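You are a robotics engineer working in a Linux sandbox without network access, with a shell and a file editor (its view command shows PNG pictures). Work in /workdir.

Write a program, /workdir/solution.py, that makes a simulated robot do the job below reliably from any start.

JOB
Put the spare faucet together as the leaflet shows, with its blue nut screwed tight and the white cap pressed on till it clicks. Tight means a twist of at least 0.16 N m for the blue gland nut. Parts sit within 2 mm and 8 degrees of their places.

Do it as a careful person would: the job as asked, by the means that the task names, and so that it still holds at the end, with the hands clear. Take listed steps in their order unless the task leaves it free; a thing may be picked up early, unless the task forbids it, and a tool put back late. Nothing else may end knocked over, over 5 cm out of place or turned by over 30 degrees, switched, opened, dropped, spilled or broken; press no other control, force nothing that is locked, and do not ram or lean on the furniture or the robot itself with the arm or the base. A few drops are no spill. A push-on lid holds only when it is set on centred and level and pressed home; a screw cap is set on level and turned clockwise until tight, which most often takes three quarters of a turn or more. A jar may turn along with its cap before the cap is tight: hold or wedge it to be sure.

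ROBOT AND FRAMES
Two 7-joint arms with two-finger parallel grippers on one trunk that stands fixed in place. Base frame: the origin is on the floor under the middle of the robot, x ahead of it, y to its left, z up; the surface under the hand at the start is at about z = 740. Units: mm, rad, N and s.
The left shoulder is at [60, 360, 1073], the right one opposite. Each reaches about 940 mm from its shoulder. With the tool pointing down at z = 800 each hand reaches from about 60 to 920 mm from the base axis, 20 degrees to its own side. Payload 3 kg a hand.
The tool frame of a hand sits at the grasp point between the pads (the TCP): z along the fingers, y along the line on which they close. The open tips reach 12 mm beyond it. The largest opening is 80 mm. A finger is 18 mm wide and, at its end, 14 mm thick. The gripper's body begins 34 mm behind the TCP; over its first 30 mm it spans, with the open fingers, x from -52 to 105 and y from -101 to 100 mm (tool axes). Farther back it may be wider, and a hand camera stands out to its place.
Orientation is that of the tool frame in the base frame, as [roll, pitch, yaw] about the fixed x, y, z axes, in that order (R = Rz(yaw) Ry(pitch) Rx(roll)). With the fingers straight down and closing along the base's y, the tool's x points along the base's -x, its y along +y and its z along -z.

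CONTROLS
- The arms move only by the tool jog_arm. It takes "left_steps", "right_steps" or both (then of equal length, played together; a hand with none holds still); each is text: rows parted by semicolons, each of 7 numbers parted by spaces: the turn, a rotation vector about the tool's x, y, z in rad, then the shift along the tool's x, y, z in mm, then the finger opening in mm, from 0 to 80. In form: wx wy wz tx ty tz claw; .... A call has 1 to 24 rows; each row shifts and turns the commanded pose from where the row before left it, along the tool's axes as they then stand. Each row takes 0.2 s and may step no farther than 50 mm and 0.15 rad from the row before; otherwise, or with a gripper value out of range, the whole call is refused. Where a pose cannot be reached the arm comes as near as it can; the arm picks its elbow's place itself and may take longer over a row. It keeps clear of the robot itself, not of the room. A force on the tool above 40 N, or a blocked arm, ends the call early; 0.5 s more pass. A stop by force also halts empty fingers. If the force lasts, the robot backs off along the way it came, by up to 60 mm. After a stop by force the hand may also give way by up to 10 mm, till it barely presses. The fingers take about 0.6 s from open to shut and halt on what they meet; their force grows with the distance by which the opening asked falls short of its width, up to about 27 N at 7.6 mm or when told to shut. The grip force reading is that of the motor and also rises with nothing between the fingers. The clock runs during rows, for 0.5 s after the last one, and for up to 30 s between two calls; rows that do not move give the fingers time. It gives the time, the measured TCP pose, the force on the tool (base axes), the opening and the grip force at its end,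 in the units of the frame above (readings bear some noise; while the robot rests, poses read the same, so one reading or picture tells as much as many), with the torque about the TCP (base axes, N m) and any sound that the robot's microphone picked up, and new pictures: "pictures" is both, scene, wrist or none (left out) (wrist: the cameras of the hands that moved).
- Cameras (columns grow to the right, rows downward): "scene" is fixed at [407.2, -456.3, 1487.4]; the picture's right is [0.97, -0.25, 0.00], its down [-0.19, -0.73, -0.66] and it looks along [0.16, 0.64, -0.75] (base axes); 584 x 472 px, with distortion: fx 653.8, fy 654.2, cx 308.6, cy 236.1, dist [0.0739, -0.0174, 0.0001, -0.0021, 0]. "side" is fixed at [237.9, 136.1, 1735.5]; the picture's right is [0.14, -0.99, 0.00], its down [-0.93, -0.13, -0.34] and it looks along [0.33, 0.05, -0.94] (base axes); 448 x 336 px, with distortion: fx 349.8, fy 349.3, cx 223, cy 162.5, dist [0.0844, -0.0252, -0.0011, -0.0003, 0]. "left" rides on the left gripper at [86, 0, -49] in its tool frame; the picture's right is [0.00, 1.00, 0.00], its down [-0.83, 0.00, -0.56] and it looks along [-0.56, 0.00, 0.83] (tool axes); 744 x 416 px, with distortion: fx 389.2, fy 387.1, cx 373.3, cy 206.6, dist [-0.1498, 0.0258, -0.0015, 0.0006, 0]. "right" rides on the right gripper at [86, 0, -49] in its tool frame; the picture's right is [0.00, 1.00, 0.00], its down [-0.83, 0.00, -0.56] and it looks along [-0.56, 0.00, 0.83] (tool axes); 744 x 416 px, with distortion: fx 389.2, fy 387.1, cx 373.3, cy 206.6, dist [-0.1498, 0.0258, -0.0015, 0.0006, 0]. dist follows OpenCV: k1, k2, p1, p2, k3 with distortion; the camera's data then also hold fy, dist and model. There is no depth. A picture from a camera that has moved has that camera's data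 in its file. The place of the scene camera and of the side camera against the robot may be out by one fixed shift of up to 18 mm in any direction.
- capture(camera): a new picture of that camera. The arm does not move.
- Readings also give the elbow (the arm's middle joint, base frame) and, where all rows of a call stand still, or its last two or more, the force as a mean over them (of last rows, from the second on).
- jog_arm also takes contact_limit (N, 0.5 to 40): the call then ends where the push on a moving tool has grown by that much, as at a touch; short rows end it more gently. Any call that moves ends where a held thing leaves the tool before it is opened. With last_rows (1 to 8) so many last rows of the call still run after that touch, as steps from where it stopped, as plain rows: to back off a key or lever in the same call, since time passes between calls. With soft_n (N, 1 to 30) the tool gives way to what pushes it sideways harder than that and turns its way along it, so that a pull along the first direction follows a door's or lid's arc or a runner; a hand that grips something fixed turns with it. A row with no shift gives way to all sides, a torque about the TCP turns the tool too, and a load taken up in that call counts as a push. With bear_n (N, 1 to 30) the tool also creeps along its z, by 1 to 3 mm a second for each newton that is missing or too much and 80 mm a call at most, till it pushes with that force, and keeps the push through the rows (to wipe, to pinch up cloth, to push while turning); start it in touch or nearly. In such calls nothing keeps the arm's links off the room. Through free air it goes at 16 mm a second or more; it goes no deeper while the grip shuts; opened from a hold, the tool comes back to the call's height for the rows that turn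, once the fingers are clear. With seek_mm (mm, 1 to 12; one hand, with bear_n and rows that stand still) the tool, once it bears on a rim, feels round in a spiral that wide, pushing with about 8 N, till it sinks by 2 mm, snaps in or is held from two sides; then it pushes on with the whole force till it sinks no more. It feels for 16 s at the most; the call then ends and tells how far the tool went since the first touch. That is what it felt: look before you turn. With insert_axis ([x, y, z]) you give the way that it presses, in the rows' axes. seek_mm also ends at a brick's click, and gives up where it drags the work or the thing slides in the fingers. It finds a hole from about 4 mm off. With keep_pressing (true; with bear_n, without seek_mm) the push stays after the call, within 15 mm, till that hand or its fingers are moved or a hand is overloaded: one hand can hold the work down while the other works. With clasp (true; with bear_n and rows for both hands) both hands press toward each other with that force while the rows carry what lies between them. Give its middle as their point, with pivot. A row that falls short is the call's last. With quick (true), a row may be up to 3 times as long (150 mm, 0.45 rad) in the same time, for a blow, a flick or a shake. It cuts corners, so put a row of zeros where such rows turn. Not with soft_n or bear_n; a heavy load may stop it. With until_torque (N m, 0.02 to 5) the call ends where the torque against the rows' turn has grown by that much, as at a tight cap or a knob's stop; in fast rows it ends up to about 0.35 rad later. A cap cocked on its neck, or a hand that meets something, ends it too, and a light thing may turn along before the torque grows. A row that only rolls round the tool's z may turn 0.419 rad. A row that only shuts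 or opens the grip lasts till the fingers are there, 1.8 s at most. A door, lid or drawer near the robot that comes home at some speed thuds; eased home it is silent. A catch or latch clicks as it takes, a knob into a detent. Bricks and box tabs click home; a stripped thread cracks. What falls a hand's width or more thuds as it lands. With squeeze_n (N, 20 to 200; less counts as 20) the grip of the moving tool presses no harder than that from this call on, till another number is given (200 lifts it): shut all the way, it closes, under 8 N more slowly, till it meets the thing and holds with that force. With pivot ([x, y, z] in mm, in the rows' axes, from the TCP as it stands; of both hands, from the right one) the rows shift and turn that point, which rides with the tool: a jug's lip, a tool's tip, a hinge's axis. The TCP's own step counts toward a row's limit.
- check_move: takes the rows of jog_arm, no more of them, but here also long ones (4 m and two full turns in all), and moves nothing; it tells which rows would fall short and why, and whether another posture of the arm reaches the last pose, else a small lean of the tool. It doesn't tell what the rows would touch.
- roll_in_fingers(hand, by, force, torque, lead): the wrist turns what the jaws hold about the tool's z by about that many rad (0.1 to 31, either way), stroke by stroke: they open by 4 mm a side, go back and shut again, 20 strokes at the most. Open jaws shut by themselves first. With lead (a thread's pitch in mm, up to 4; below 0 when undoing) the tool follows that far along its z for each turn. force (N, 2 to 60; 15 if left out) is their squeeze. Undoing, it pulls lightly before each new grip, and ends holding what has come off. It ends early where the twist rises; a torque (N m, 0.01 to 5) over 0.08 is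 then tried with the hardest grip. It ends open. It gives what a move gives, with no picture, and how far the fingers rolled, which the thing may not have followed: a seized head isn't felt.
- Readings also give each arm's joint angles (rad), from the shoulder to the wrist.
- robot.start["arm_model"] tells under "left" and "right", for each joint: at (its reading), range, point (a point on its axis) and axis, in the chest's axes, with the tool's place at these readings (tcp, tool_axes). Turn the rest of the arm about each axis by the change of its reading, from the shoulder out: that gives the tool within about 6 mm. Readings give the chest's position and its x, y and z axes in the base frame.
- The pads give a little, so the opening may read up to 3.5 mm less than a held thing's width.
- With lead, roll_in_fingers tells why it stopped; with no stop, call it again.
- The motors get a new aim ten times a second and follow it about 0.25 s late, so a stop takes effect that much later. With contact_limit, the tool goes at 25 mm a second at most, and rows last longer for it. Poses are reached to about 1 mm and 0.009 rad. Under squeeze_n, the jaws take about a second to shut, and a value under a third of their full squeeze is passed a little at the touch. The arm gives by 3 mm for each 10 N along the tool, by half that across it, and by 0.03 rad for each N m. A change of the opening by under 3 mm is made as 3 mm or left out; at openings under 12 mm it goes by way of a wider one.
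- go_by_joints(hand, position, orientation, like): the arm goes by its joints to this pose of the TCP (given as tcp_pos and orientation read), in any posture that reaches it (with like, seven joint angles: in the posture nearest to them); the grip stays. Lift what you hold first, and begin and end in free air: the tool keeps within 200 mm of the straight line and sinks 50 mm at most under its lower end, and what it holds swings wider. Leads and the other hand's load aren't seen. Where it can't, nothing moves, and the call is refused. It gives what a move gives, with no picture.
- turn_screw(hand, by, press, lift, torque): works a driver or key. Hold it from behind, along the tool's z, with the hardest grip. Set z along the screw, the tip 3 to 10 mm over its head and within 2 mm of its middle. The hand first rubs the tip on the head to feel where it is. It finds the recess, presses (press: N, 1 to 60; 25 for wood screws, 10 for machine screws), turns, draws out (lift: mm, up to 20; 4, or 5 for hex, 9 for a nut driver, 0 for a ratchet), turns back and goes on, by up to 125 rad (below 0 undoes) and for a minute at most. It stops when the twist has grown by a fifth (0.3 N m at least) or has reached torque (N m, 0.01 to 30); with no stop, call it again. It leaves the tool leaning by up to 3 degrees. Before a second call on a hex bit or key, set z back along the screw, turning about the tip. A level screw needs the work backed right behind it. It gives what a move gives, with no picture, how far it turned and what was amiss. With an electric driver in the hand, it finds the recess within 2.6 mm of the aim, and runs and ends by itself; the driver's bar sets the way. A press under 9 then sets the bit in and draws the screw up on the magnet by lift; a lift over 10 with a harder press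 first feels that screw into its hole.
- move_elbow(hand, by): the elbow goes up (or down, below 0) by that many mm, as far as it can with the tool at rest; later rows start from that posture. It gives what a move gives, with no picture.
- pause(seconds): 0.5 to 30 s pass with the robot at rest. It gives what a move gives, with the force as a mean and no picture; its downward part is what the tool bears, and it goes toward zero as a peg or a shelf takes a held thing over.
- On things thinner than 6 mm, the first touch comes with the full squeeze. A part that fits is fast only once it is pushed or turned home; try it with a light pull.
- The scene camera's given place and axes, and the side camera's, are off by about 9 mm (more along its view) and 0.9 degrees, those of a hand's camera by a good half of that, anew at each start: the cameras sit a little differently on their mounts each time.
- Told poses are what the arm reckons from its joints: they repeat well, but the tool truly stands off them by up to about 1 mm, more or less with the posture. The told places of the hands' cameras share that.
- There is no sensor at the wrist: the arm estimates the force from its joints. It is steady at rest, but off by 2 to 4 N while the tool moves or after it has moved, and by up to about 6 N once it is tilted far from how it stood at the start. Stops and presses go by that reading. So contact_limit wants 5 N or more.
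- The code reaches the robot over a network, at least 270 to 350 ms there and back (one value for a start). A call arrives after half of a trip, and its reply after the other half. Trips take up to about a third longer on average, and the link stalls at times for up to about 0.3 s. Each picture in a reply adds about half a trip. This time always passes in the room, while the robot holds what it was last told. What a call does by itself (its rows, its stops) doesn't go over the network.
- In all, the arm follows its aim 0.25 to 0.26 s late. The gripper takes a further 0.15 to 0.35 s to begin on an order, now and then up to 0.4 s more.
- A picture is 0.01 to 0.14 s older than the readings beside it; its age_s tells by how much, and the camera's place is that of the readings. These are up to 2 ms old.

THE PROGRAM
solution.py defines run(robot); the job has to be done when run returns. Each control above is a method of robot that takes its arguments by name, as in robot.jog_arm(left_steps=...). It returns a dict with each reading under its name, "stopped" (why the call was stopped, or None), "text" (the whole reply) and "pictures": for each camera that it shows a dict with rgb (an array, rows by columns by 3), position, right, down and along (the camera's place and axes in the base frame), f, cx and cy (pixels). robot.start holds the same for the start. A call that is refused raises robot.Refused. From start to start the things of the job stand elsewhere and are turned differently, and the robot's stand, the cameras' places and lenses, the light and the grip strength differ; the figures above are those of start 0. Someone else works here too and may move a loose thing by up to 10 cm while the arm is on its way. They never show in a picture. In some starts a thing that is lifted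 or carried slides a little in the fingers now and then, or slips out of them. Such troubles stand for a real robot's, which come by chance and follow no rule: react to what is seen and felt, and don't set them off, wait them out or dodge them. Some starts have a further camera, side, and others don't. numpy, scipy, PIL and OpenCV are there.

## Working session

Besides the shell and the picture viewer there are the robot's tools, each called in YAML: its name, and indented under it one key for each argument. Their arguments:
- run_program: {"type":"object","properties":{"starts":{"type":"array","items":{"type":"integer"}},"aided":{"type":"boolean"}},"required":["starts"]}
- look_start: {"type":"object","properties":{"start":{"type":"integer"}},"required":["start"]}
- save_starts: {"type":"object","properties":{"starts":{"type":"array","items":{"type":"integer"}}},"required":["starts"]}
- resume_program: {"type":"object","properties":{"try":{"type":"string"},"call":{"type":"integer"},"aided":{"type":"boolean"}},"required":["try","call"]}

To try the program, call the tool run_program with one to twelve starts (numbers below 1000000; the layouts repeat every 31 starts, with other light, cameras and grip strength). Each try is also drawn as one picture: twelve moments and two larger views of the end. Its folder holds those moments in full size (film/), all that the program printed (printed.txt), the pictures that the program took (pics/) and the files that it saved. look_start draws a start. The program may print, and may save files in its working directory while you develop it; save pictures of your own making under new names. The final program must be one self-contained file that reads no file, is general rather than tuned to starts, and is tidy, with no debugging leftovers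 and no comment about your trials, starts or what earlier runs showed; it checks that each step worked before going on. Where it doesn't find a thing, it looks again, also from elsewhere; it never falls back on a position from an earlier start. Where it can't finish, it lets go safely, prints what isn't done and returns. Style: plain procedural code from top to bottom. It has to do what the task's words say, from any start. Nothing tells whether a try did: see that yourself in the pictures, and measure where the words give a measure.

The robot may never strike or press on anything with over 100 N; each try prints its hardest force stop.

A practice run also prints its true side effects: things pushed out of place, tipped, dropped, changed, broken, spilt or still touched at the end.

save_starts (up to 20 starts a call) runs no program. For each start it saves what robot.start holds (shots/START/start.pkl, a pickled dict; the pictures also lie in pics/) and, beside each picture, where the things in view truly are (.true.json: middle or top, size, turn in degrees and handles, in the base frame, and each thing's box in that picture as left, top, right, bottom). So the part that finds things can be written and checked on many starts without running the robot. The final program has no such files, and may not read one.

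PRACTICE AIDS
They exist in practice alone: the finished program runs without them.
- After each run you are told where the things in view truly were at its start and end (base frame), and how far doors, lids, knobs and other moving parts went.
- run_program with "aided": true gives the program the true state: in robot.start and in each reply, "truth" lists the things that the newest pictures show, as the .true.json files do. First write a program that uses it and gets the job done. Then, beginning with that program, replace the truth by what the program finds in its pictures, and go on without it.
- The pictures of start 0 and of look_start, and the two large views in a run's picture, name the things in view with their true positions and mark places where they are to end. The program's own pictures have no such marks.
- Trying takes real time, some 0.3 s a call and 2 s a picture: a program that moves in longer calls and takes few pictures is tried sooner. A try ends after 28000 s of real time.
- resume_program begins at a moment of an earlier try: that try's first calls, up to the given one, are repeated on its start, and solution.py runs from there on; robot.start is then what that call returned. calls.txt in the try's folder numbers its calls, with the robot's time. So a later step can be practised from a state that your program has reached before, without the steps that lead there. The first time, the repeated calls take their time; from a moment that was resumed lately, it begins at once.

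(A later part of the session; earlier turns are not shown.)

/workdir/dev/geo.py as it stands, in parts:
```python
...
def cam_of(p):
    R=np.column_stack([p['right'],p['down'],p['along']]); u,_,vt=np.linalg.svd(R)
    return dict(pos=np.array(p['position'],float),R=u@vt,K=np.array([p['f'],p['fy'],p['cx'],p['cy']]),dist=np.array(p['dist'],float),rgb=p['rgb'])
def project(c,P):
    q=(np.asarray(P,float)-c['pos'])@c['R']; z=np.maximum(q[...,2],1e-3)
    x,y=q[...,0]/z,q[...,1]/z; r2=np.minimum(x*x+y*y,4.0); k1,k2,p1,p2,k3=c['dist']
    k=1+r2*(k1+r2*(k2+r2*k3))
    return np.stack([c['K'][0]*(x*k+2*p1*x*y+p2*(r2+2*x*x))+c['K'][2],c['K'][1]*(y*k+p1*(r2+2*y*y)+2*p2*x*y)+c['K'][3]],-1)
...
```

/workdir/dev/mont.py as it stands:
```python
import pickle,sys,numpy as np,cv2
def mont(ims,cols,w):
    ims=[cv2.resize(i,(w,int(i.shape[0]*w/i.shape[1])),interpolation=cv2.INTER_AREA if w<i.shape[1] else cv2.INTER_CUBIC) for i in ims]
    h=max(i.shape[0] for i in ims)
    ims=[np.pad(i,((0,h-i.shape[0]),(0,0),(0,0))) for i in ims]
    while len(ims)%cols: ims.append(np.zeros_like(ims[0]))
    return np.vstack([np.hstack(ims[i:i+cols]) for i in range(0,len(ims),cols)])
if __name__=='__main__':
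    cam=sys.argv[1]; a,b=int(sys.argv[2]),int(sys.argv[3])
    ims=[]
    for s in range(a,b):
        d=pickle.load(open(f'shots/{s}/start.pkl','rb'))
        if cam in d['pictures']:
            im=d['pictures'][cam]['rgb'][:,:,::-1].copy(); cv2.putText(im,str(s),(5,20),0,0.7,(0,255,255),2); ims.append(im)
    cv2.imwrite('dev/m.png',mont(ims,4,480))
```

View /workdir/dev/m.png

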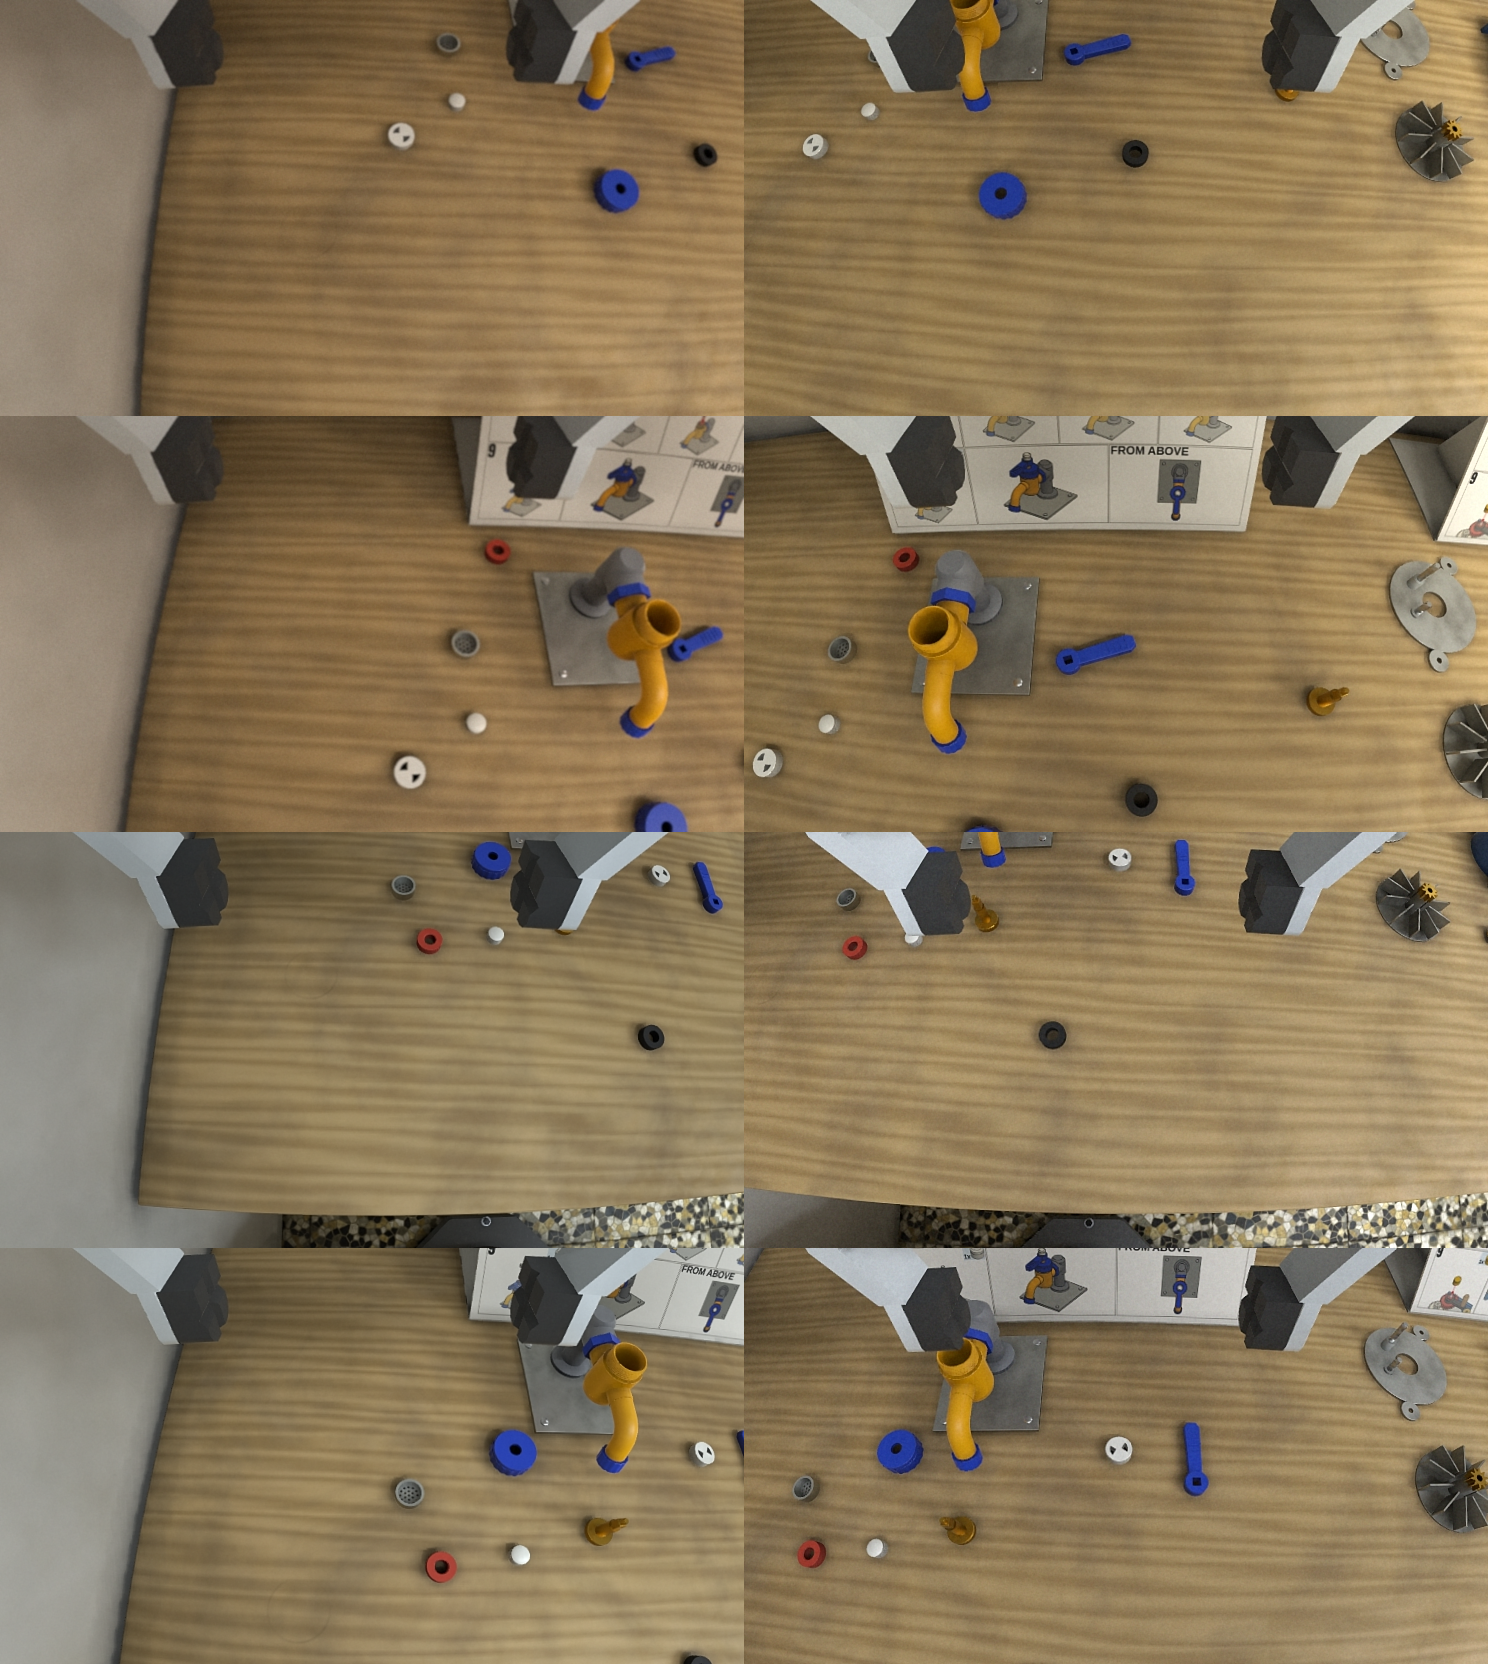

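```bash
cd /workdir; python3 - <<'E'
import sys; sys.path.insert(0,'dev')
from geo import *
import matplotlib
E
python3 - <<'E'
import sys; sys.path.insert(0,'/workdir/dev')
from geo import *
rows={}
for run in sorted(glob.glob('/workdir/runs/00[78]_*')):
    for n in ['ov0','ov1']:
        d=pickle.load(open(f'{run}/{n}.pkl','rb'))
        for h in ['left','right']:
            c=cam_of(d['pictures'][h]); im=np.log(cv2.GaussianBlur(c['rgb'].astype(np.float32),(0,0),0.8)+6)
            f=np.dstack([im[...,1],im[...,0]-im[...,1],im[...,2]-im[...,1]])
            wood=np.median(f[30:300,200:550].reshape(-1,3),0)
            rows.setdefault('wood',[]).append(wood)
            g=f-wood
            for t in d['truth']:
                if 'leaflet' in t['name'] or 'fan' in t['name'] or 'blower' in t['name']: continue
                p=np.array(t['centre']); p[2]=t['foot_top_z'][1] if 'spindle' not in t['name'] else 750
                u,v=project(c,p)
                if not(20<u<724 and 20<v<290): continue
                u,v=int(u),int(v); w=g[v-16:v+17,u-16:u+17].reshape(-1,3)
                dd=np.hypot(w[:,1],w[:,2]); k=np.argsort(-dd)[:100]
                rows.setdefault(t['name'],[]).append(np.median(w[k],0))
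for k,v in rows.items():
    v=np.array(v); print(k,len(v)); print(np.round(np.percentile(v,[0,5,50,95,100],axis=0).T,2))
E
```

```text
wood 72
[[ 4.48  4.57  4.77  4.97  5.1 ]
 [ 0.1   0.14  0.19  0.24  0.29]
 [-0.46 -0.43 -0.38 -0.33 -0.32]]
white lever cap 39
[[ 0.38  0.44  0.55  0.65  0.66]
 [-0.17 -0.17 -0.17 -0.16 -0.15]
 [ 0.3   0.3   0.31  0.33  0.35]]
steel strainer cup 33
[[-0.51 -0.47 -0.29  0.02  0.14]
 [-0.18 -0.18 -0.17 -0.16 -0.16]
 [ 0.27  0.28  0.29  0.32  0.33]]
white valve disc 36
[[ 0.39  0.42  0.52  0.6   0.61]
 [-0.18 -0.18 -0.17 -0.16 -0.16]
 [ 0.31  0.31  0.32  0.34  0.35]]
brass spindle 32
[[-0.79 -0.73 -0.58 -0.41 -0.28]
 [ 0.11  0.15  0.26  0.3   0.3 ]
 [-1.6  -1.6  -1.38 -0.86 -0.84]]
red packing ring 32
[[-1.6  -1.55 -1.02 -0.68 -0.67]
 [ 0.76  0.78  0.79  0.88  0.9 ]
 [-0.    0.06  0.11  0.13  0.14]]
blue gland nut 39
[[-1.47 -1.44 -0.69 -0.54 -0.46]
 [-0.67 -0.64 -0.56 -0.46 -0.38]
 [ 1.19  1.23  1.28  1.32  1.35]]
black seat ring 37
[[-1.23 -1.18 -1.03 -0.76 -0.64]
 [-0.17 -0.17 -0.16 -0.14 -0.14]
 [ 0.32  0.32  0.33  0.35  0.36]]
blue faucet lever 27
[[-0.93 -0.78 -0.64 -0.49 -0.35]
 [-0.64 -0.61 -0.55 -0.47 -0.44]
 [ 1.16  1.18  1.26  1.3   1.33]]Traceback (most recent call last):
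  File "<stdin>", line 3, in <module>
ModuleNotFoundError: No module named 'matplotlib'
```

```bash
cd /workdir; cat > dev/core1.py <<'E'
import numpy as np, cv2, pickle
from scipy.spatial.transform import Rotation as Rot
from scipy.optimize import least_squares
TABLE=740.0; RIM=846.0
state={}
def turn(axis,deg): return Rot.from_euler(axis,deg,degrees=True).as_matrix()
def down(yaw=0.,lean=0.): return turn('z',yaw)@turn('y',-lean)@np.diag([-1.,1,-1])
def reading(h):
    r=state['reply']; return np.array(r[h+'_tcp_pos'],float), Rot.from_euler('xyz',r[h+'_orientation']).as_matrix()
def begin(robot):
    state.update(robot=robot,reply=robot.start,aim={},claw={'left':80,'right':80})
    for h in ('left','right'): state['aim'][h]=reading(h)
def rows_to(p0,R0,p1,R1,claw,step=45,astep=0.14):
    w=Rot.from_matrix(R0.T@R1).as_rotvec()
    n=max(1,int(np.ceil(np.linalg.norm(p1-p0)/step)),int(np.ceil(np.linalg.norm(w)/astep)))
    rows=[];R=R0.copy()
    for i in range(n):
        rows.append([*(w/n),*(R.T@(p1-p0)/n),claw]); R=R@Rot.from_rotvec(w/n).as_matrix()
    return rows
def txt(rows): return '; '.join(' '.join(f'{v:.5f}' for v in r) for r in rows)
def jog(h,rows,**kw):
    r=state['robot'].jog_arm(**{h+'_steps':txt(rows)},**kw); state['reply']=r; return r
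def move(h,p,R=None,claw=None,step=45,**kw):
    p0,R0=state['aim'][h]; p=np.array(p,float)
    if R is None: R=R0
    if claw is not None: state['claw'][h]=claw
    rows=rows_to(p0,R0,p,R,state['claw'][h],step)
    while rows:
        r=jog(h,rows[:24],**kw); rows=rows[24:]
        if r['stopped']: break
    p1,R1=reading(h)
    if r['stopped'] or np.linalg.norm(p1-p)>2.5:
        print('  move short',h,np.round(p,1),np.round(p1-p,1),r['stopped']); state['aim'][h]=(p1,R1)
    else: state['aim'][h]=(p,R)
    return r
CAM=np.array([86,0,-49.]); ALONG=np.array([-0.5626,0,0.8267])
def view_pose(target,dist,R): return np.array(target,float)-R@(ALONG*dist+CAM)
def shoot(h,name=None):
    p=state['robot'].capture(camera=h)['pictures'][h]
    if name: pickle.dump(dict(state['reply'],pictures={h:p}),open(name+'.pkl','wb'))
    return cam_of(p)
def cam_of(p):
    R=np.column_stack([p['right'],p['down'],p['along']]); u,_,vt=np.linalg.svd(R)
    return dict(pos=np.array(p['position'],float),R=u@vt,K=np.array([p['f'],p['fy'],p['cx'],p['cy']]),dist=np.array(p['dist'],float),rgb=p['rgb'])
def project(c,P):
    q=(np.asarray(P,float)-c['pos'])@c['R']; z=np.maximum(q[...,2],1e-3)
    x,y=q[...,0]/z,q[...,1]/z; r2=np.minimum(x*x+y*y,4.0); k1,k2,p1,p2,k3=c['dist']
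    k=1+r2*(k1+r2*(k2+r2*k3))
    return np.stack([c['K'][0]*(x*k+2*p1*x*y+p2*(r2+2*x*x))+c['K'][2],c['K'][1]*(y*k+p1*(r2+2*y*y)+2*p2*x*y)+c['K'][3]],-1)
def tones(rgb):
    im=np.log(cv2.GaussianBlur(rgb.astype(np.float32),(0,0),0.7)+6)
    return np.dstack([im[...,1],im[...,0]-im[...,1],im[...,2]-im[...,1]])
def flat(c,img,x0,y0,nx,ny,z,s):
    X,Y=np.meshgrid(x0+s*np.arange(nx),y0+s*np.arange(ny),indexing='ij')
    uv=project(c,np.stack([X,Y,np.full_like(X,z,dtype=float)],-1)).astype(np.float32)
    return cv2.remap(img,uv[...,0],uv[...,1],cv2.INTER_LINEAR)
def ring_kernel(r0,r1,n):
    d=np.hypot(*np.mgrid[-n:n+1,-n:n+1]); k=np.clip(d-r0+.5,0,1)*np.clip(r1-d+.5,0,1); return (k/k.sum()).astype(np.float32)
def bore_score(c,x0=560,y0=-60,nx=340,ny=360,s=1.0,z=RIM):
    t=flat(c,tones(c['rgb']),x0,y0,nx,ny,z,s)
    orange=((t[...,2]<-0.85)|((t[...,1]>0.42)&(t[...,2]<-0.3))).astype(np.float32)
    lum=np.ascontiguousarray(t[...,0]); gx=cv2.Sobel(lum,cv2.CV_32F,0,1)/8/s; gy=cv2.Sobel(lum,cv2.CV_32F,1,0)/8/s
    m=np.hypot(gx,gy)+0.04; gx/=m; gy/=m
    n=int(22/s); I,J=np.mgrid[-n:n+1,-n:n+1]; d=np.hypot(I,J)+1e-6; k=ring_kernel(14.8/s,16.6/s,n)
    edge=cv2.filter2D(gx,-1,(k*I/d).astype(np.float32))+cv2.filter2D(gy,-1,(k*J/d).astype(np.float32))
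    sc=edge*cv2.filter2D(orange,-1,ring_kernel(13/s,17.5/s,n))**2
    i,j=np.unravel_index(sc.argmax(),sc.shape)
    return float(sc[i,j]),np.array([x0+s*i,y0+s*j,z])
E
python3 - <<'E'
import sys; sys.path.insert(0,'/workdir/dev')
from core1 import *
import glob
for run in sorted(glob.glob('/workdir/runs/00[78]_*')):
    out=[]
    for n in ['ov0','ov1']:
        d=pickle.load(open(f'{run}/{n}.pkl','rb'))
        for h in ['left','right']:
            s,p=bore_score(cam_of(d['pictures'][h])); out.append(f'{s:.2f} ({p[0]:.0f},{p[1]:.0f})')
    print(run[-8:],out)
E
```

```text
start100 ['0.00 (749,-24)', '0.04 (678,37)', '0.48 (763,73)', '0.37 (763,70)']
start101 ['0.01 (622,92)', '0.11 (684,59)', '0.69 (720,66)', '0.64 (716,72)']
start102 ['0.04 (693,12)', '0.05 (669,51)', '0.75 (722,68)', '0.50 (722,66)']
start103 ['0.12 (679,192)', '0.04 (562,156)', '0.68 (724,168)', '0.69 (720,172)']
start104 ['0.01 (631,110)', '0.05 (714,68)', '0.72 (725,60)', '0.32 (719,66)']
start105 ['0.16 (673,70)', '0.15 (667,71)', '0.66 (669,69)', '0.65 (669,71)']
start106 ['0.02 (584,7)', '0.04 (685,33)', '0.38 (764,74)', '0.44 (767,64)']
start107 ['0.01 (714,125)', '0.08 (623,237)', '0.45 (763,73)', '0.52 (763,72)']
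start108 ['0.01 (609,114)', '0.11 (684,59)', '0.71 (719,63)', '0.60 (719,72)']
start109 ['0.05 (626,112)', '0.07 (677,54)', '0.51 (720,73)', '0.56 (713,67)']
start110 ['0.13 (686,186)', '0.03 (561,-19)', '0.58 (715,172)', '0.22 (717,142)']
start111 ['0.04 (624,117)', '0.05 (680,68)', '0.38 (715,78)', '0.69 (723,70)']
start112 ['0.12 (652,183)', '0.45 (666,164)', '0.38 (670,180)', '0.65 (666,166)']
start116 ['0.04 (597,152)', '0.03 (593,80)', '0.77 (669,118)', '0.64 (667,119)']
start117 ['0.00 (590,257)', '0.02 (615,31)', '0.35 (812,77)', '0.22 (802,54)']
start118 ['0.15 (685,183)', '0.03 (628,183)', '0.59 (716,168)', '0.53 (724,164)']
start119 ['0.26 (626,114)', '0.24 (674,74)', '0.39 (667,97)', '0.73 (669,76)']
_start93 ['0.18 (678,193)', '0.01 (622,158)', '0.44 (720,172)', '0.47 (718,166)']
```

```bash
cd /workdir; cat dev/core1.py > solution.py; cat >> solution.py <<'E'
def run(robot):
    begin(robot)
    move('right',[450,-400,1050],down())
    R=down(0,-12); move('left',view_pose([740,120,RIM],300,R),R)
    s,b=bore_score(shoot('left','c_ov')); print(s,b)
    lean=6 if b[0]>800 else 0
    move('left',b+[0,0,110],down(0,lean))
    s,b=bore_score(shoot('left','c_hi')); print(s,b)
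    k=0
    for yaw,h in [(0,40),(-45,40),(-90,40),(-90,100),(45,100),(90,100),(90,40),(45,40),(0,40)]:
        move('left',b+[0,0,h],turn('y',-lean)@down(yaw)); shoot('left',f'c{k:02d}'); k+=1
    for R,d,off in [(down(0,25),140,[0,0,0]),(down(-30,-12),140,[0,0,0]),(down(0,lean),150,[0,60,0]),(down(0,lean),150,[-30,-40,0]),(down(-80,25),150,[0,0,0])]:
        move('left',view_pose(b+off,d,R),R); shoot('left',f'c{k:02d}'); k+=1
    move('left',b+[0,0,40],down(0,lean),claw=0); jog('left',[[0]*7]*3); shoot('left','g0')
    move('left',b+[0,0,40],claw=24); jog('left',[[0]*6+[24]]*3); shoot('left','g24')
    for i in range(2):
        move('left',b+[0,0,20])
        r=move('left',b+[0,0,5],step=1,contact_limit=6); print('rim touch',r['left_tcp_pos'],r['left_contact_force'],r['left_opening'],r['stopped'])
    move('left',b+[0,0,60])
    move('left',[450,330,900],down())
    move('left',[400,330,762],down(),claw=0)
    r=move('left',[400,330,745],step=1,contact_limit=6); print('table touch',r['left_tcp_pos'],r['left_contact_force'],r['stopped'])
    r=jog('left',[[0]*7]*3); print('after',r['left_tcp_pos'],r['left_contact_force'])
    r=jog('left',[[0,0,0,0,0,-20,0]]); print('up 20',r['left_tcp_pos'],r['left_contact_force'])
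E
```

```text
(no output)
```

run_program:
  starts: [2,109,117,119]

```text
start 2: the program ran to its end; ended at 75 s after 49 calls; force stops 0; side effects: none; picture: runs/009_start2/film.png
truly, at the start (base frame, mm): steel strainer cup middle [643.0, 419.0, 746.0], turned 145.0 degrees; black seat ring middle [573.0, 287.0, 745.0], turned -80.0 degrees; white valve disc middle [705.0, 444.0, 745.0], turned -44.0 degrees; brass spindle middle [640.0, 163.0, 766.0], turned 53.0 degrees; red packing ring middle [641.0, 80.0, 745.0], turned -175.0 degrees; blue faucet lever middle [702.0, 21.0, 746.0], turned -12.0 degrees; blue gland nut middle [531.0, -85.0, 748.0], turned -169.0 degrees; white lever cap middle [716.0, 361.0, 746.0], turned 145.0 degrees; faucet leaflet middle [940.0, 142.0, 873.0], turned -86.0 degrees
truly, at the end (base frame, mm): steel strainer cup middle [643.0, 419.0, 746.0], turned 145.0 degrees; black seat ring middle [573.0, 287.0, 745.0], turned -80.0 degrees; white valve disc middle [705.0, 444.0, 745.0], turned -44.0 degrees; brass spindle middle [640.0, 163.0, 766.0], turned 53.0 degrees; red packing ring middle [641.0, 80.0, 745.0], turned -175.0 degrees; blue faucet lever middle [702.0, 21.0, 746.0], turned -12.0 degrees; blue gland nut middle [531.0, -85.0, 748.0], turned -169.0 degrees; white lever cap middle [716.0, 361.0, 746.0], turned 145.0 degrees; fan wheel middle [620.0, -410.0, 761.0], turned -90.0 degrees
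0.6166936755180359 [719. 116. 846.]
0.5770144462585449 [720. 118. 846.]
  move short left [720. 118. 851.] [-0.3  0.2  6.3] stopped in row 12 (left hand): the force on the tool changed by as much as was asked; the commanded pose now lies on the row's line, as far along as the tool got
rim touch [719.7, 118.2, 857.3] [-0.8, -3.6, 2.8] 23.9 stopped in row 12 (left hand): the force on the tool changed by as much as was asked; the commanded pose now lies on the row's line, as far along as the tool got
  move short left [720. 118. 851.] [ 0.5 -0.3  6.3] stopped in row 13 (left hand): the force on the tool changed by as much as was asked; the commanded pose now lies on the row's line, as far along as the tool got
rim touch [720.5, 117.7, 857.3] [-2.6, -2.7, 0.9] 23.9 stopped in row 13 (left hand): the force on the tool changed by as much as was asked; the commanded pose now lies on the row's line, as far along as the tool got
  move short left [400. 330. 745.] [-0.6  0.1  7.2] stopped in row 11 (left hand): the force on the tool changed by as much as was asked; the commanded pose now lies on the row's line, as far along as the tool got
table touch [399.4, 330.1, 752.2] [1.0, -0.6, 0.7] stopped in row 11 (left hand): the force on the tool changed by as much as was asked; the commanded pose now lies on the row's line, as far along as the tool got
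after [399.4, 330.1, 752.2] [1.0, -0.8, 0.8]
up 20 [399.2, 330.0, 771.7] [-1.3, -2.1, -1.0]

start 109: the program ran to its end; ended at 72 s after 49 calls; force stops 0; side effects: none; picture: runs/009_start109/film.png
truly, at the start (base frame, mm): steel strainer cup middle [733.0, 217.0, 746.0], turned 119.0 degrees; black seat ring middle [596.0, -95.0, 745.0], turned -20.0 degrees; white valve disc middle [612.0, 277.0, 745.0], turned 46.0 degrees; brass spindle middle [680.0, -275.0, 766.0], turned -72.0 degrees; red packing ring middle [845.0, 168.0, 745.0], turned -36.0 degrees; blue faucet lever middle [732.0, -53.0, 746.0], turned -72.0 degrees; blue gland nut middle [548.0, 42.0, 748.0], turned 11.0 degrees; white lever cap middle [655.0, 213.0, 746.0], turned -123.0 degrees
truly, at the end (base frame, mm): steel strainer cup middle [733.0, 217.0, 746.0], turned 119.0 degrees; black seat ring middle [596.0, -95.0, 745.0], turned -20.0 degrees; white valve disc middle [612.0, 277.0, 745.0], turned 46.0 degrees; brass spindle middle [680.0, -275.0, 766.0], turned -72.0 degrees; red packing ring middle [845.0, 168.0, 745.0], turned -36.0 degrees; blue faucet lever middle [732.0, -53.0, 746.0], turned -72.0 degrees; blue gland nut middle [548.0, 42.0, 748.0], turned 11.0 degrees; white lever cap middle [655.0, 213.0, 746.0], turned -123.0 degrees; fan wheel middle [620.0, -460.0, 761.0], turned -90.0 degrees
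0.5159547328948975 [719.  70. 846.]
0.4213842451572418 [720.  70. 846.]
  move short left [720.  70. 851.] [ 0.1 -0.5  6. ] stopped in row 13 (left hand): the force on the tool changed by as much as was asked; the commanded pose now lies on the row's line, as far along as the tool got
rim touch [720.1, 69.5, 857.0] [0.0, 1.5, 1.8] 23.9 stopped in row 13 (left hand): the force on the tool changed by as much as was asked; the commanded pose now lies on the row's line, as far along as the tool got
  move short left [720.  70. 851.] [-0.1 -0.1  6. ] stopped in row 12 (left hand): the force on the tool changed by as much as was asked; the commanded pose now lies on the row's line, as far along as the tool got
rim touch [719.9, 69.9, 857.0] [-0.3, 0.8, 2.8] 23.9 stopped in row 12 (left hand): the force on the tool changed by as much as was asked; the commanded pose now lies on the row's line, as far along as the tool got
  move short left [400. 330. 745.] [0.4 0.4 7.2] stopped in row 11 (left hand): the force on the tool changed by as much as was asked; the commanded pose now lies on the row's line, as far along as the tool got
table touch [400.4, 330.4, 752.2] [-2.9, 0.4, 9.6] stopped in row 11 (left hand): the force on the tool changed by as much as was asked; the commanded pose now lies on the row's line, as far along as the tool got
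after [400.5, 330.4, 752.2] [0.3, 0.0, 1.4]
up 20 [400.1, 330.4, 772.2] [-0.7, 0.1, -0.5]

start 117: the program ran to its end; ended at 70 s after 49 calls; force stops 0; side effects: none; picture: runs/009_start117/film.png
truly, at the start (base frame, mm): steel strainer cup middle [720.0, 271.0, 746.0], turned -60.0 degrees; black seat ring middle [538.0, -7.0, 745.0], turned 55.0 degrees; white valve disc middle [765.0, -77.0, 745.0], turned 103.0 degrees; brass spindle middle [679.0, 79.0, 766.0], turned -90.0 degrees; red packing ring middle [648.0, 244.0, 745.0], turned 162.0 degrees; blue faucet lever middle [757.0, -155.0, 746.0], turned 0.0 degrees; blue gland nut middle [764.0, 161.0, 748.0], turned -126.0 degrees; white lever cap middle [658.0, 167.0, 746.0], turned -83.0 degrees; fan wheel middle [720.0, -460.0, 761.0], turned -90.0 degrees
truly, at the end (base frame, mm): steel strainer cup middle [720.0, 271.0, 746.0], turned -60.0 degrees; black seat ring middle [538.0, -7.0, 745.0], turned 55.0 degrees; white valve disc middle [765.0, -77.0, 745.0], turned 103.0 degrees; brass spindle middle [679.0, 79.0, 766.0], turned -90.0 degrees; red packing ring middle [648.0, 244.0, 745.0], turned 162.0 degrees; blue faucet lever middle [757.0, -155.0, 746.0], turned 0.0 degrees; blue gland nut middle [764.0, 161.0, 748.0], turned -126.0 degrees; white lever cap middle [658.0, 167.0, 746.0], turned -83.0 degrees; fan wheel middle [720.0, -460.0, 761.0], turned -90.0 degrees
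0.37083205580711365 [814.  71. 846.]
0.28804051876068115 [808.  70. 846.]
  move short left [826.1  59.5 909.8] [-14.6   3.9  -0.4] None
  move short left [808.  70. 851.] [0.1 0.6 6.1] stopped in row 13 (left hand): the force on the tool changed by as much as was asked; the commanded pose now lies on the row's line, as far along as the tool got
rim touch [808.1, 70.6, 857.1] [-0.1, -0.8, 0.8] 24.0 stopped in row 13 (left hand): the force on the tool changed by as much as was asked; the commanded pose now lies on the row's line, as far along as the tool got
  move short left [808.  70. 851.] [ 0.3 -0.5  6.1] stopped in row 13 (left hand): the force on the tool changed by as much as was asked; the commanded pose now lies on the row's line, as far along as the tool got
rim touch [808.3, 69.5, 857.1] [-0.7, -2.2, 2.7] 24.0 stopped in row 13 (left hand): the force on the tool changed by as much as was asked; the commanded pose now lies on the row's line, as far along as the tool got
  move short left [400. 330. 745.] [0.6 0.  7.3] stopped in row 14 (left hand): the force on the tool changed by as much as was asked; the commanded pose now lies on the row's line, as far along as the tool got
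table touch [400.6, 330.0, 752.3] [0.9, -0.2, 0.9] stopped in row 14 (left hand): the force on the tool changed by as much as was asked; the commanded pose now lies on the row's line, as far along as the tool got
after [399.5, 330.1, 752.4] [0.9, -0.7, 0.2]
up 20 [399.1, 330.1, 772.2] [0.6, -1.6, 0.9]

start 119: the program ran to its end; ended at 73 s after 49 calls; force stops 0; side effects: none; picture: runs/009_start119/film.png
truly, at the start (base frame, mm): steel strainer cup middle [533.0, -8.0, 746.0], turned 132.0 degrees; black seat ring middle [583.0, -210.0, 745.0], turned 34.0 degrees; white valve disc middle [602.0, -120.0, 745.0], turned 139.0 degrees; brass spindle middle [368.0, -25.0, 766.0], turned -170.0 degrees; red packing ring middle [561.0, 93.0, 745.0], turned 32.0 degrees; blue faucet lever middle [682.0, -247.0, 746.0], turned -116.0 degrees; blue gland nut middle [573.0, 203.0, 748.0], turned -19.0 degrees; white lever cap middle [581.0, 345.0, 746.0], turned 28.0 degrees
truly, at the end (base frame, mm): steel strainer cup middle [533.0, -8.0, 746.0], turned 132.0 degrees; black seat ring middle [583.0, -210.0, 745.0], turned 34.0 degrees; white valve disc middle [602.0, -120.0, 745.0], turned 139.0 degrees; brass spindle middle [368.0, -25.0, 766.0], turned -170.0 degrees; red packing ring middle [561.0, 93.0, 745.0], turned 32.0 degrees; blue faucet lever middle [682.0, -247.0, 746.0], turned -116.0 degrees; blue gland nut middle [573.0, 203.0, 748.0], turned -19.0 degrees; fan wheel middle [570.0, -460.0, 761.0], turned -90.0 degrees; blower side plate middle [737.0, -459.0, 765.0], turned -70.0 degrees
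0.32433485984802246 [672.  80. 846.]
0.28002506494522095 [660.  74. 846.]
  move short left [660.  74. 851.] [-0.4 -0.3  6.6] stopped in row 12 (left hand): the force on the tool changed by as much as was asked; the commanded pose now lies on the row's line, as far along as the tool got
rim touch [659.6, 73.7, 857.6] [-0.2, 0.6, -0.3] 24.0 stopped in row 12 (left hand): the force on the tool changed by as much as was asked; the commanded pose now lies on the row's line, as far along as the tool got
  move short left [660.  74. 851.] [0.6 0.7 6.3] stopped in row 13 (left hand): the force on the tool changed by as much as was asked; the commanded pose now lies on the row's line, as far along as the tool got
rim touch [660.6, 74.7, 857.3] [0.7, -0.5, 0.0] 24.0 stopped in row 13 (left hand): the force on the tool changed by as much as was asked; the commanded pose now lies on the row's line, as far along as the tool got
  move short left [400. 330. 745.] [-0.4 -0.9  7.4] stopped in row 14 (left hand): the force on the tool changed by as much as was asked; the commanded pose now lies on the row's line, as far along as the tool got
table touch [399.6, 329.1, 752.4] [-0.1, -0.2, -0.1] stopped in row 14 (left hand): the force on the tool changed by as much as was asked; the commanded pose now lies on the row's line, as far along as the tool got
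after [399.6, 329.1, 752.3] [0.0, -0.2, -0.2]
up 20 [399.0, 329.6, 772.0] [-0.1, -0.4, -1.0]
```

```bash
cd /workdir; python3 - <<'E'
import sys; sys.path.insert(0,'/workdir/dev')
from core1 import *
from mont import mont
ims=[]
for run,b in [('2',(720,120)),('109',(720,70)),('117',(820,70)),('119',(670,70))]:
    for n in ['c_hi','c00','c02','c05','c07','c10']:
        c=cam_of(pickle.load(open(f'runs/009_start{run}/{n}.pkl','rb'))['pictures']['left'])
        im=flat(c,c['rgb'],b[0]-36,b[1]-36,288,288,845,0.25)[::-1,::-1,::-1]
        ims.append(im)
cv2.imwrite('dev/m.png',mont(ims,6,288))
E
```

```text
(no output)
```

View /workdir/dev/m.png

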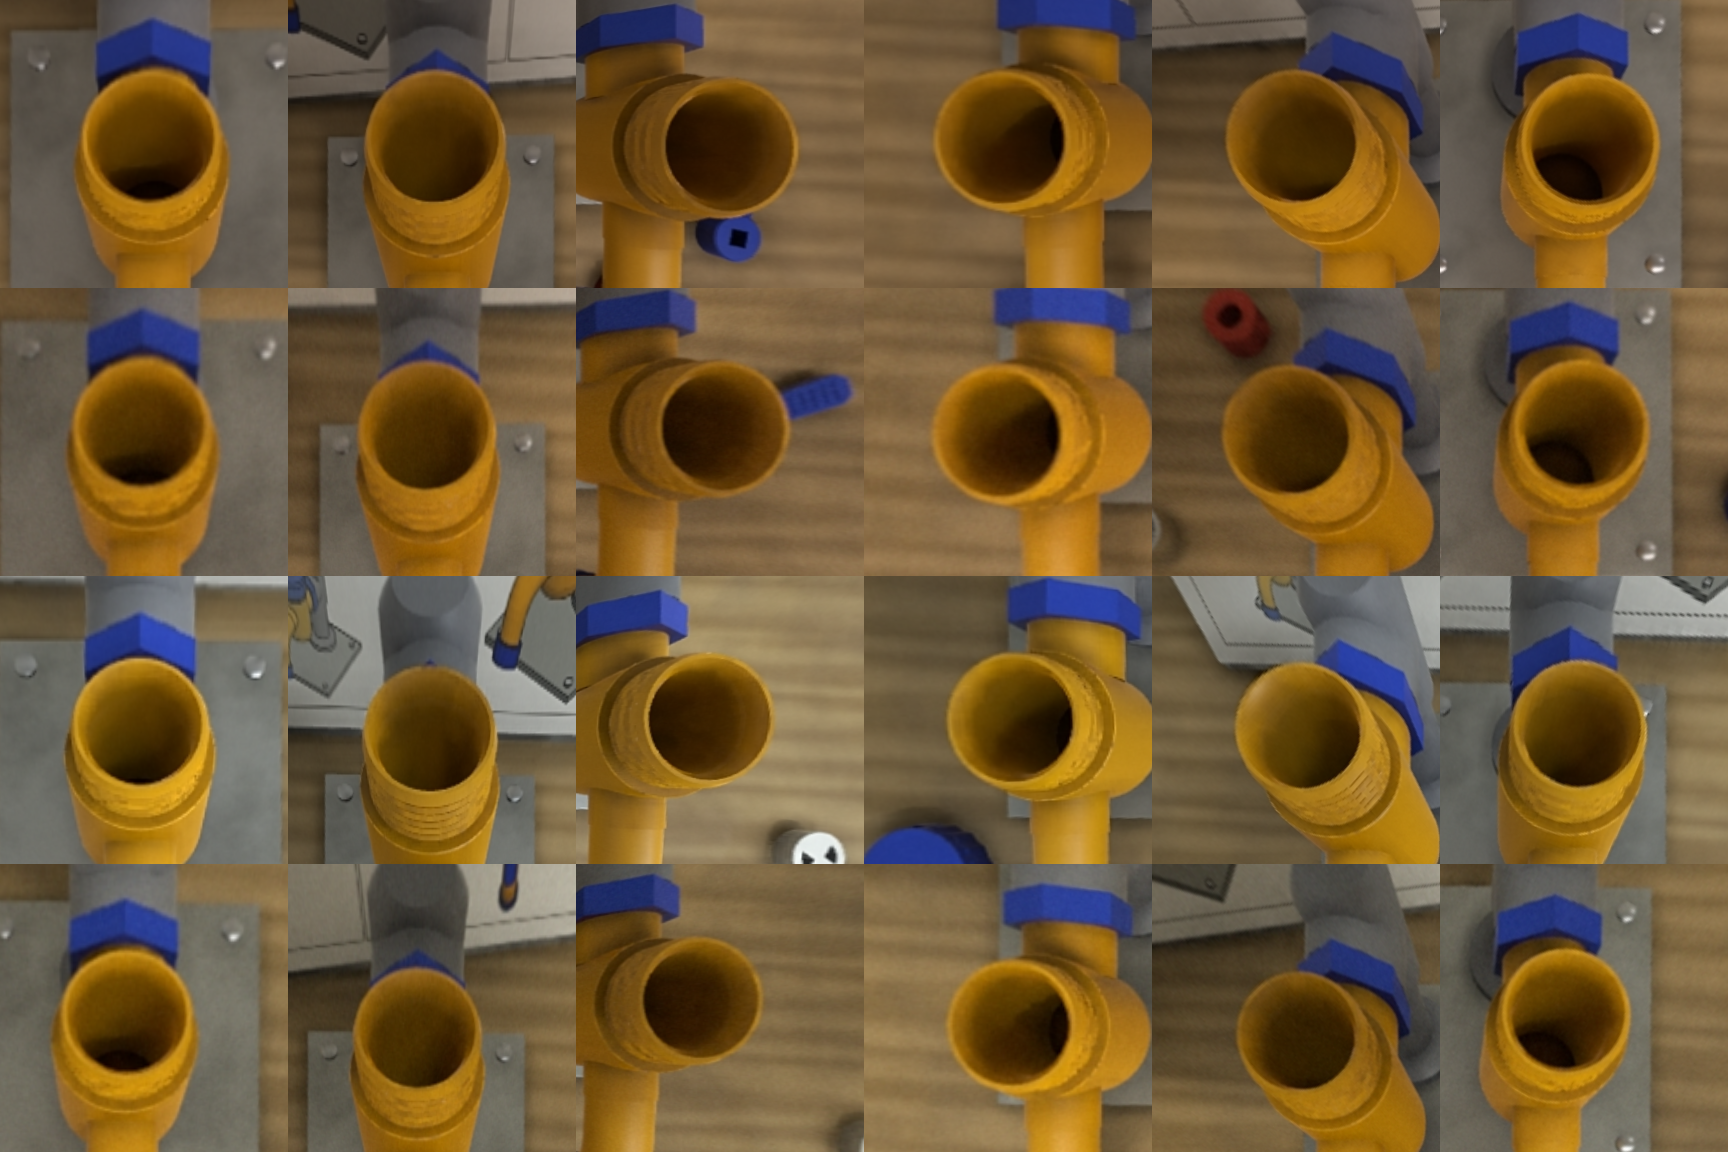

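```bash
cd /workdir; cat > dev/fit1.py <<'E'
import sys; sys.path.insert(0,'/workdir/dev')
from core1 import *
def sample(img,uv): return cv2.remap(img,uv[...,0].astype(np.float32),uv[...,1].astype(np.float32),cv2.INTER_CUBIC,borderMode=cv2.BORDER_REPLICATE)
def find_edges(c,P,T,out,mix,reach):
    """P points on edge, T tangents, out: direction across; mix: (N,3) channel weights rising along out"""
    uv=project(c,P); t=project(c,P+0.1*T)-uv; t/=np.linalg.norm(t,axis=1)[:,None]
    n=np.c_[t[:,1],-t[:,0]]; n*=np.sign(np.sum(n*(project(c,P+0.1*out)-uv),1))[:,None]
    s=np.arange(-reach-2,reach+2.01,0.5)
    img=c.setdefault('soft',cv2.GaussianBlur(c['rgb'].astype(np.float32),(0,0),0.6))
    prof=sum(sample(img,uv[:,None]+n[:,None]*s[None,:,None]+k*t[:,None]) for k in (-1,0,1))/3
    prof=np.einsum('nsc,nc->ns',prof,mix)
    g=(prof[:,3:]-prof[:,:-3])/1.5; sm=(s[3:]+s[:-3])/2
    k=1+np.argmax(g[:,1:-1],1); i=np.arange(len(P)); a,b,d=g[i,k-1],g[i,k],g[i,k+1]
    off=sm[k]+0.5*np.clip(0.5*(a-d)/np.minimum(a-2*b+d,-1e-6),-1,1)
    h,w=c['rgb'].shape[:2]; ok=(b>=a)&(b>=d)&(b>1.5)&(uv[:,0]>3)&(uv[:,0]<w-4)&(uv[:,1]>3)&(uv[:,1]<h-4)
    return uv+n*off[:,None],n,np.where(ok,np.clip(b/6,0,1),0)
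def arc(centre,r,a0,half,n):
    a=a0+np.radians(np.linspace(-half,half,n)); e=np.c_[np.cos(a),np.sin(a),0*a]
    return centre+r*e,np.c_[-e[:,1],e[:,0],0*a],e
def rim_model(c,b,ro=17.3,ri=15.7):
    d=b-c['pos']; a=np.arctan2(d[1],d[0])
    A=arc(b,ro,a,75,40); B=arc(b,ri,a+np.pi,75,40)
    return [np.vstack(x) for x in zip(A,B)]+[np.vstack([np.tile([0,0,1.],(40,1)),np.tile([.6,.4,0],(40,1))])]
def remount(c,x):
    return dict(c,pos=c['pos']+c['R']@x[:3],R=c['R']@Rot.from_rotvec(x[3:6]).as_matrix())
def rim_search(c,b,span=14):
    """coarse: slide the arcs over the rectified picture"""
    s=0.5; n=int(20/s); N=int(span/s)+n
    im=cv2.GaussianBlur(flat(c,c['rgb'].astype(np.float32),b[0]-N*s,b[1]-N*s,2*N+1,2*N+1,b[2],s),(0,0),1.2)
    P,T,out,mix=rim_model(c,b); g=[cv2.Sobel(im,cv2.CV_32F,0,1)/8,cv2.Sobel(im,cv2.CV_32F,1,0)/8]
    sc=0; m=2*(N-n)+1
    for p,e,w in zip(P,out,mix):
        i,j=np.round((p-b)[:2]/s).astype(int)+n
        v=(g[0][i:i+m,j:j+m]*e[0]+g[1][i:i+m,j:j+m]*e[1])@w
        sc=sc+np.tanh(v/4)
    i,j=np.unravel_index(sc.argmax(),sc.shape)
    return b+np.array([i-(N-n),j-(N-n),0])*s, sc[i,j]/len(P)
def observe(c,b,**kw):
    b,sc=rim_search(c,b)
    for reach in (4,2.5,2):
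        P,T,out,mix=rim_model(c,b,**kw); uv,n,w=find_edges(c,P,T,out,mix,reach); rel=P-b
        res=least_squares(lambda x:w*np.sum((project(c,x+rel)-uv)*n,1),b,loss='cauchy',f_scale=0.5); b=res.x
    return dict(c=c,rel=rel,out=out,uv=uv,n=n,w=w,b=b,sc=sc,rms=np.sqrt(np.mean(res.fun**2)))
if __name__=='__main__':
  np.set_printoptions(precision=2,suppress=True,linewidth=150)
  for run,b in [('2',(720,120)),('109',(720,70)),('117',(820,70)),('119',(670,70))]:
    names=['c_ov','c_hi']+[f'c{k:02d}' for k in range(14)]
    obs=[observe(cam_of(pickle.load(open(f'runs/009_start{run}/{n}.pkl','rb'))['pictures']['left']),np.array([*b,845.])) for n in names]
    print(run,'score',np.array([o['sc'] for o in obs]),'\n rms',np.array([o['rms'] for o in obs]))
    def solve(idx,free_r):
        def f(x):
            r=[]
            for i in idx:
                o=obs[i]; dr=np.r_[[x[8]]*40,[x[9]]*40][:,None]
                r.append(o['w']*np.sum((project(remount(o['c'],x),np.array([x[6],x[7],845])+o['rel']+dr*o['out'])-o['uv'])*o['n'],1))
            return np.concatenate(r+[x[:3]/5*0.3,x[3:6]/0.01*0.3,x[8:]*(0 if free_r else 1e3)])
        return least_squares(f,np.r_[np.zeros(6),b,0,0],loss='soft_l1',f_scale=0.5,x_scale=[1,1,1,.01,.01,.01,1,1,1,1]).x
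    x=solve(range(16),True); print(' all',x[:3],np.degrees(x[3:6]),x[6:])
    for idx in [range(2,11),[1,2,4,7,8],[0,2,4,8]]:
        y=solve(idx,True); print(' sub',y[:3],np.degrees(y[3:6]),y[6:])
    E=[]
    for o in obs:
        dr=np.r_[[x[8]]*40,[x[9]]*40][:,None]; c=remount(o['c'],x)
        f=lambda q:o['w']*np.sum((project(c,q+o['rel']+dr*o['out'])-o['uv'])*o['n'],1)
        q=least_squares(lambda q:f(np.r_[q,845]),x[6:8],loss='cauchy',f_scale=0.5).x
        z=least_squares(f,np.r_[x[6:8],845],loss='cauchy',f_scale=0.5).x[2]
        E.append([*(q-x[6:8]),z-845])
    print(np.array(E).T)
E
python3 dev/fit1.py
```

```text
2 score [0.89 0.98 0.91 0.99 0.98 0.78 0.92 0.96 0.97 0.87 0.91 0.97 0.91 0.98 0.87 0.97] 
 rms [0.53 1.04 0.84 0.83 0.93 0.6  0.78 0.95 0.86 0.77 0.85 0.59 0.98 0.63 0.69 0.42]
 all [-0.77 -1.47 -0.54] [-0.03  0.66  0.69] [719.52 119.48  -1.1   -0.17]
 sub [6.17 1.61 3.61] [ 0.98 -2.01  4.49] [719.57 119.51  -1.7   -0.69]
 sub [-15.87  -1.7   -3.09] [-0.37  6.08 -7.46] [719.22 119.55   0.01   0.52]
 sub [-2.38  0.51  5.4 ] [ 0.35  1.13 -1.43] [719.29 119.53  -1.62  -1.05]
[[-0.29  0.37 -0.24  0.06  0.08 -0.12 -0.39  0.19 -0.04 -0.04 -0.19 -0.01  0.18  0.01 -0.1   0.25]
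 [-0.16 -0.03  0.12 -0.63  0.09 -0.01 -0.17  0.04  0.18 -0.17  0.16  0.15 -0.35 -0.04 -0.02  0.01]
 [-7.15 12.49  0.73  2.48 -0.05 -3.31 -2.37 -1.11  2.56  0.36  0.66 -0.09 -1.75 -0.68 -0.1  -0.17]]
109 score [0.85 0.98 0.91 0.95 0.83 0.86 0.9  0.95 0.84 0.79 0.93 0.89 0.77 0.96 0.84 0.89] 
 rms [0.32 0.78 0.82 0.71 0.81 0.6  0.7  0.79 0.8  0.77 0.71 0.74 0.81 0.62 0.51 0.48]
 all [-2.13 -1.75 -2.78] [-0.23  0.53  0.31] [719.75  70.21  -1.13  -0.44]
 sub [17.68  2.67  1.94] [ 0.75 -6.95 11.5 ] [719.79  70.13  -1.26  -0.55]
 sub [-4.3  -1.82 -4.87] [-0.07  1.24 -0.72] [719.8   70.13  -1.     0.1 ]
 sub [-2.89  1.3   3.15] [ 0.6   0.65 -1.24] [719.73  70.15  -1.86  -1.37]
[[-0.4   0.43  0.07  0.11  0.14 -0.62 -0.07 -0.13 -0.43 -0.2   0.12  0.2  -0.11 -0.13 -0.33  0.23]
 [-0.7  -0.35 -0.05 -0.76  0.21  0.19  0.05  0.35 -0.14 -0.15 -0.06  0.08 -0.42  0.14  0.4   0.5 ]
 [-9.63 12.85  1.07  2.19 -0.38 -3.41 -2.09 -0.88  1.2   0.55  1.08  1.28 -1.07  0.05 -0.23 -0.7 ]]
117 score [0.94 0.99 0.93 0.88 0.85 0.95 0.87 0.86 0.89 0.88 0.9  0.82 0.89 0.92 0.93 0.86] 
 rms [1.48 0.99 0.8  1.21 0.97 0.7  0.62 0.78 0.83 0.95 0.82 0.79 0.68 0.72 0.64 0.46]
 all [ 0.47  1.2  -3.03] [-0.12 -0.26 -0.32] [820.2   70.3   -0.83  -0.31]
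 sub [-2.73  2.95 -0.86] [ 0.49  0.98 -1.64] [820.08  70.45  -1.07  -0.62]
 sub [ 1.26  1.02 -3.87] [-0.11 -0.58  0.36] [820.35  70.14  -0.82   0.01]
 sub [ 0.47  1.24 -1.91] [-0.26 -0.25 -0.  ] [820.07  70.26  -0.4   -0.58]
[[-0.51  0.13 -0.09  0.29 -0.08 -0.43  0.23 -0.21 -0.35 -0.15 -0.32 -0.41 -0.09 -0.08 -0.08  0.07]
 [-0.25 -0.28 -0.04  0.05  0.05 -0.27  0.28 -0.11 -0.22  0.15 -0.19  0.02 -0.02  0.06  0.29 -0.05]
 [-7.27  7.19  1.79  1.66 -1.35 -4.6   6.92 -4.05  4.04  4.41  0.08  0.89 -0.75 -0.9   0.05 -1.16]]
119 score [0.71 0.9  0.37 0.63 0.48 0.73 0.75 0.81 0.6  0.52 0.37 0.7  0.67 0.62 0.69 0.55] 
 rms [0.4  1.22 0.86 0.59 0.77 0.63 0.71 0.79 0.77 0.6  1.1  0.5  0.79 0.52 0.35 0.39]
 all [-3.7   2.68 -9.91] [ 0.21  0.   -0.37] [669.59  69.82  -1.29  -0.  ]
 sub [14.45 34.49 31.76] [ 12.81 -11.86  24.68] [664.57  67.62  -3.81  -1.64]
 sub [-30.41  22.42  -4.34] [  6.21  10.5  -13.83] [670.57  70.06  -1.52   1.08]
 sub [36.42  9.61 27.12] [ -3.97 -19.29  29.54] [662.44  63.23  -0.03   2.1 ]
[[ -1.54   0.27   0.5  -10.87   0.03  -0.01  -0.2    0.23  -1.43  -9.76   0.25   0.24   0.36  -0.05  -0.11  -0.15]
 [  0.36  -0.04   0.11   8.84  -0.08   0.28   0.22   0.43 -11.55  -8.73   0.2   -0.11  -0.29  -0.22   0.24   0.02]
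 [-10.25  13.44   0.4   15.76  -0.12  -2.47  -2.26  -1.5   13.79  16.02  12.67  -0.84  13.07  -0.73  -1.19  -1.24]]
```

```bash
cd /workdir; python3 - <<'E'
import sys; sys.path.insert(0,'/workdir/dev')
from fit1 import *
from mont import mont
ims=[]
for run,b in [('2',(720,120)),('119',(670,70))]:
    for n in ['c_hi','c00','c02']:
        c=cam_of(pickle.load(open(f'runs/009_start{run}/{n}.pkl','rb'))['pictures']['left'])
        o=observe(c,np.array([*b,845.])); u,v=np.round(project(c,o['b'])).astype(int); H=70; k=4
        im=cv2.resize(c['rgb'][v-H:v+H,u-H:u+H,::-1],None,fx=k,fy=k,interpolation=cv2.INTER_CUBIC)
        for p,q,w in zip(o['uv'],project(c,o['b']+o['rel']),o['w']):
            cv2.circle(im,tuple(np.round((q-[u-H,v-H]+.5)*k-.5).astype(int)),1,(255,255,255),-1)
            if w>0: cv2.circle(im,tuple(np.round((p-[u-H,v-H]+.5)*k-.5).astype(int)),1,(0,255,0),-1)
        ims.append(im); print(o['b'])
cv2.imwrite('dev/m.png',mont(ims,3,560))
E
```

```text
[718.63676352 117.93015159 851.90901226]
[723.24745953 119.09757656 842.33476009]
[719.03754398 114.85291971 841.43304989]
[670.40548796  74.01561538 843.77344507]
[676.43588412  73.70416719 832.28540268]
[673.64983996  62.41351948 831.12845549]
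```

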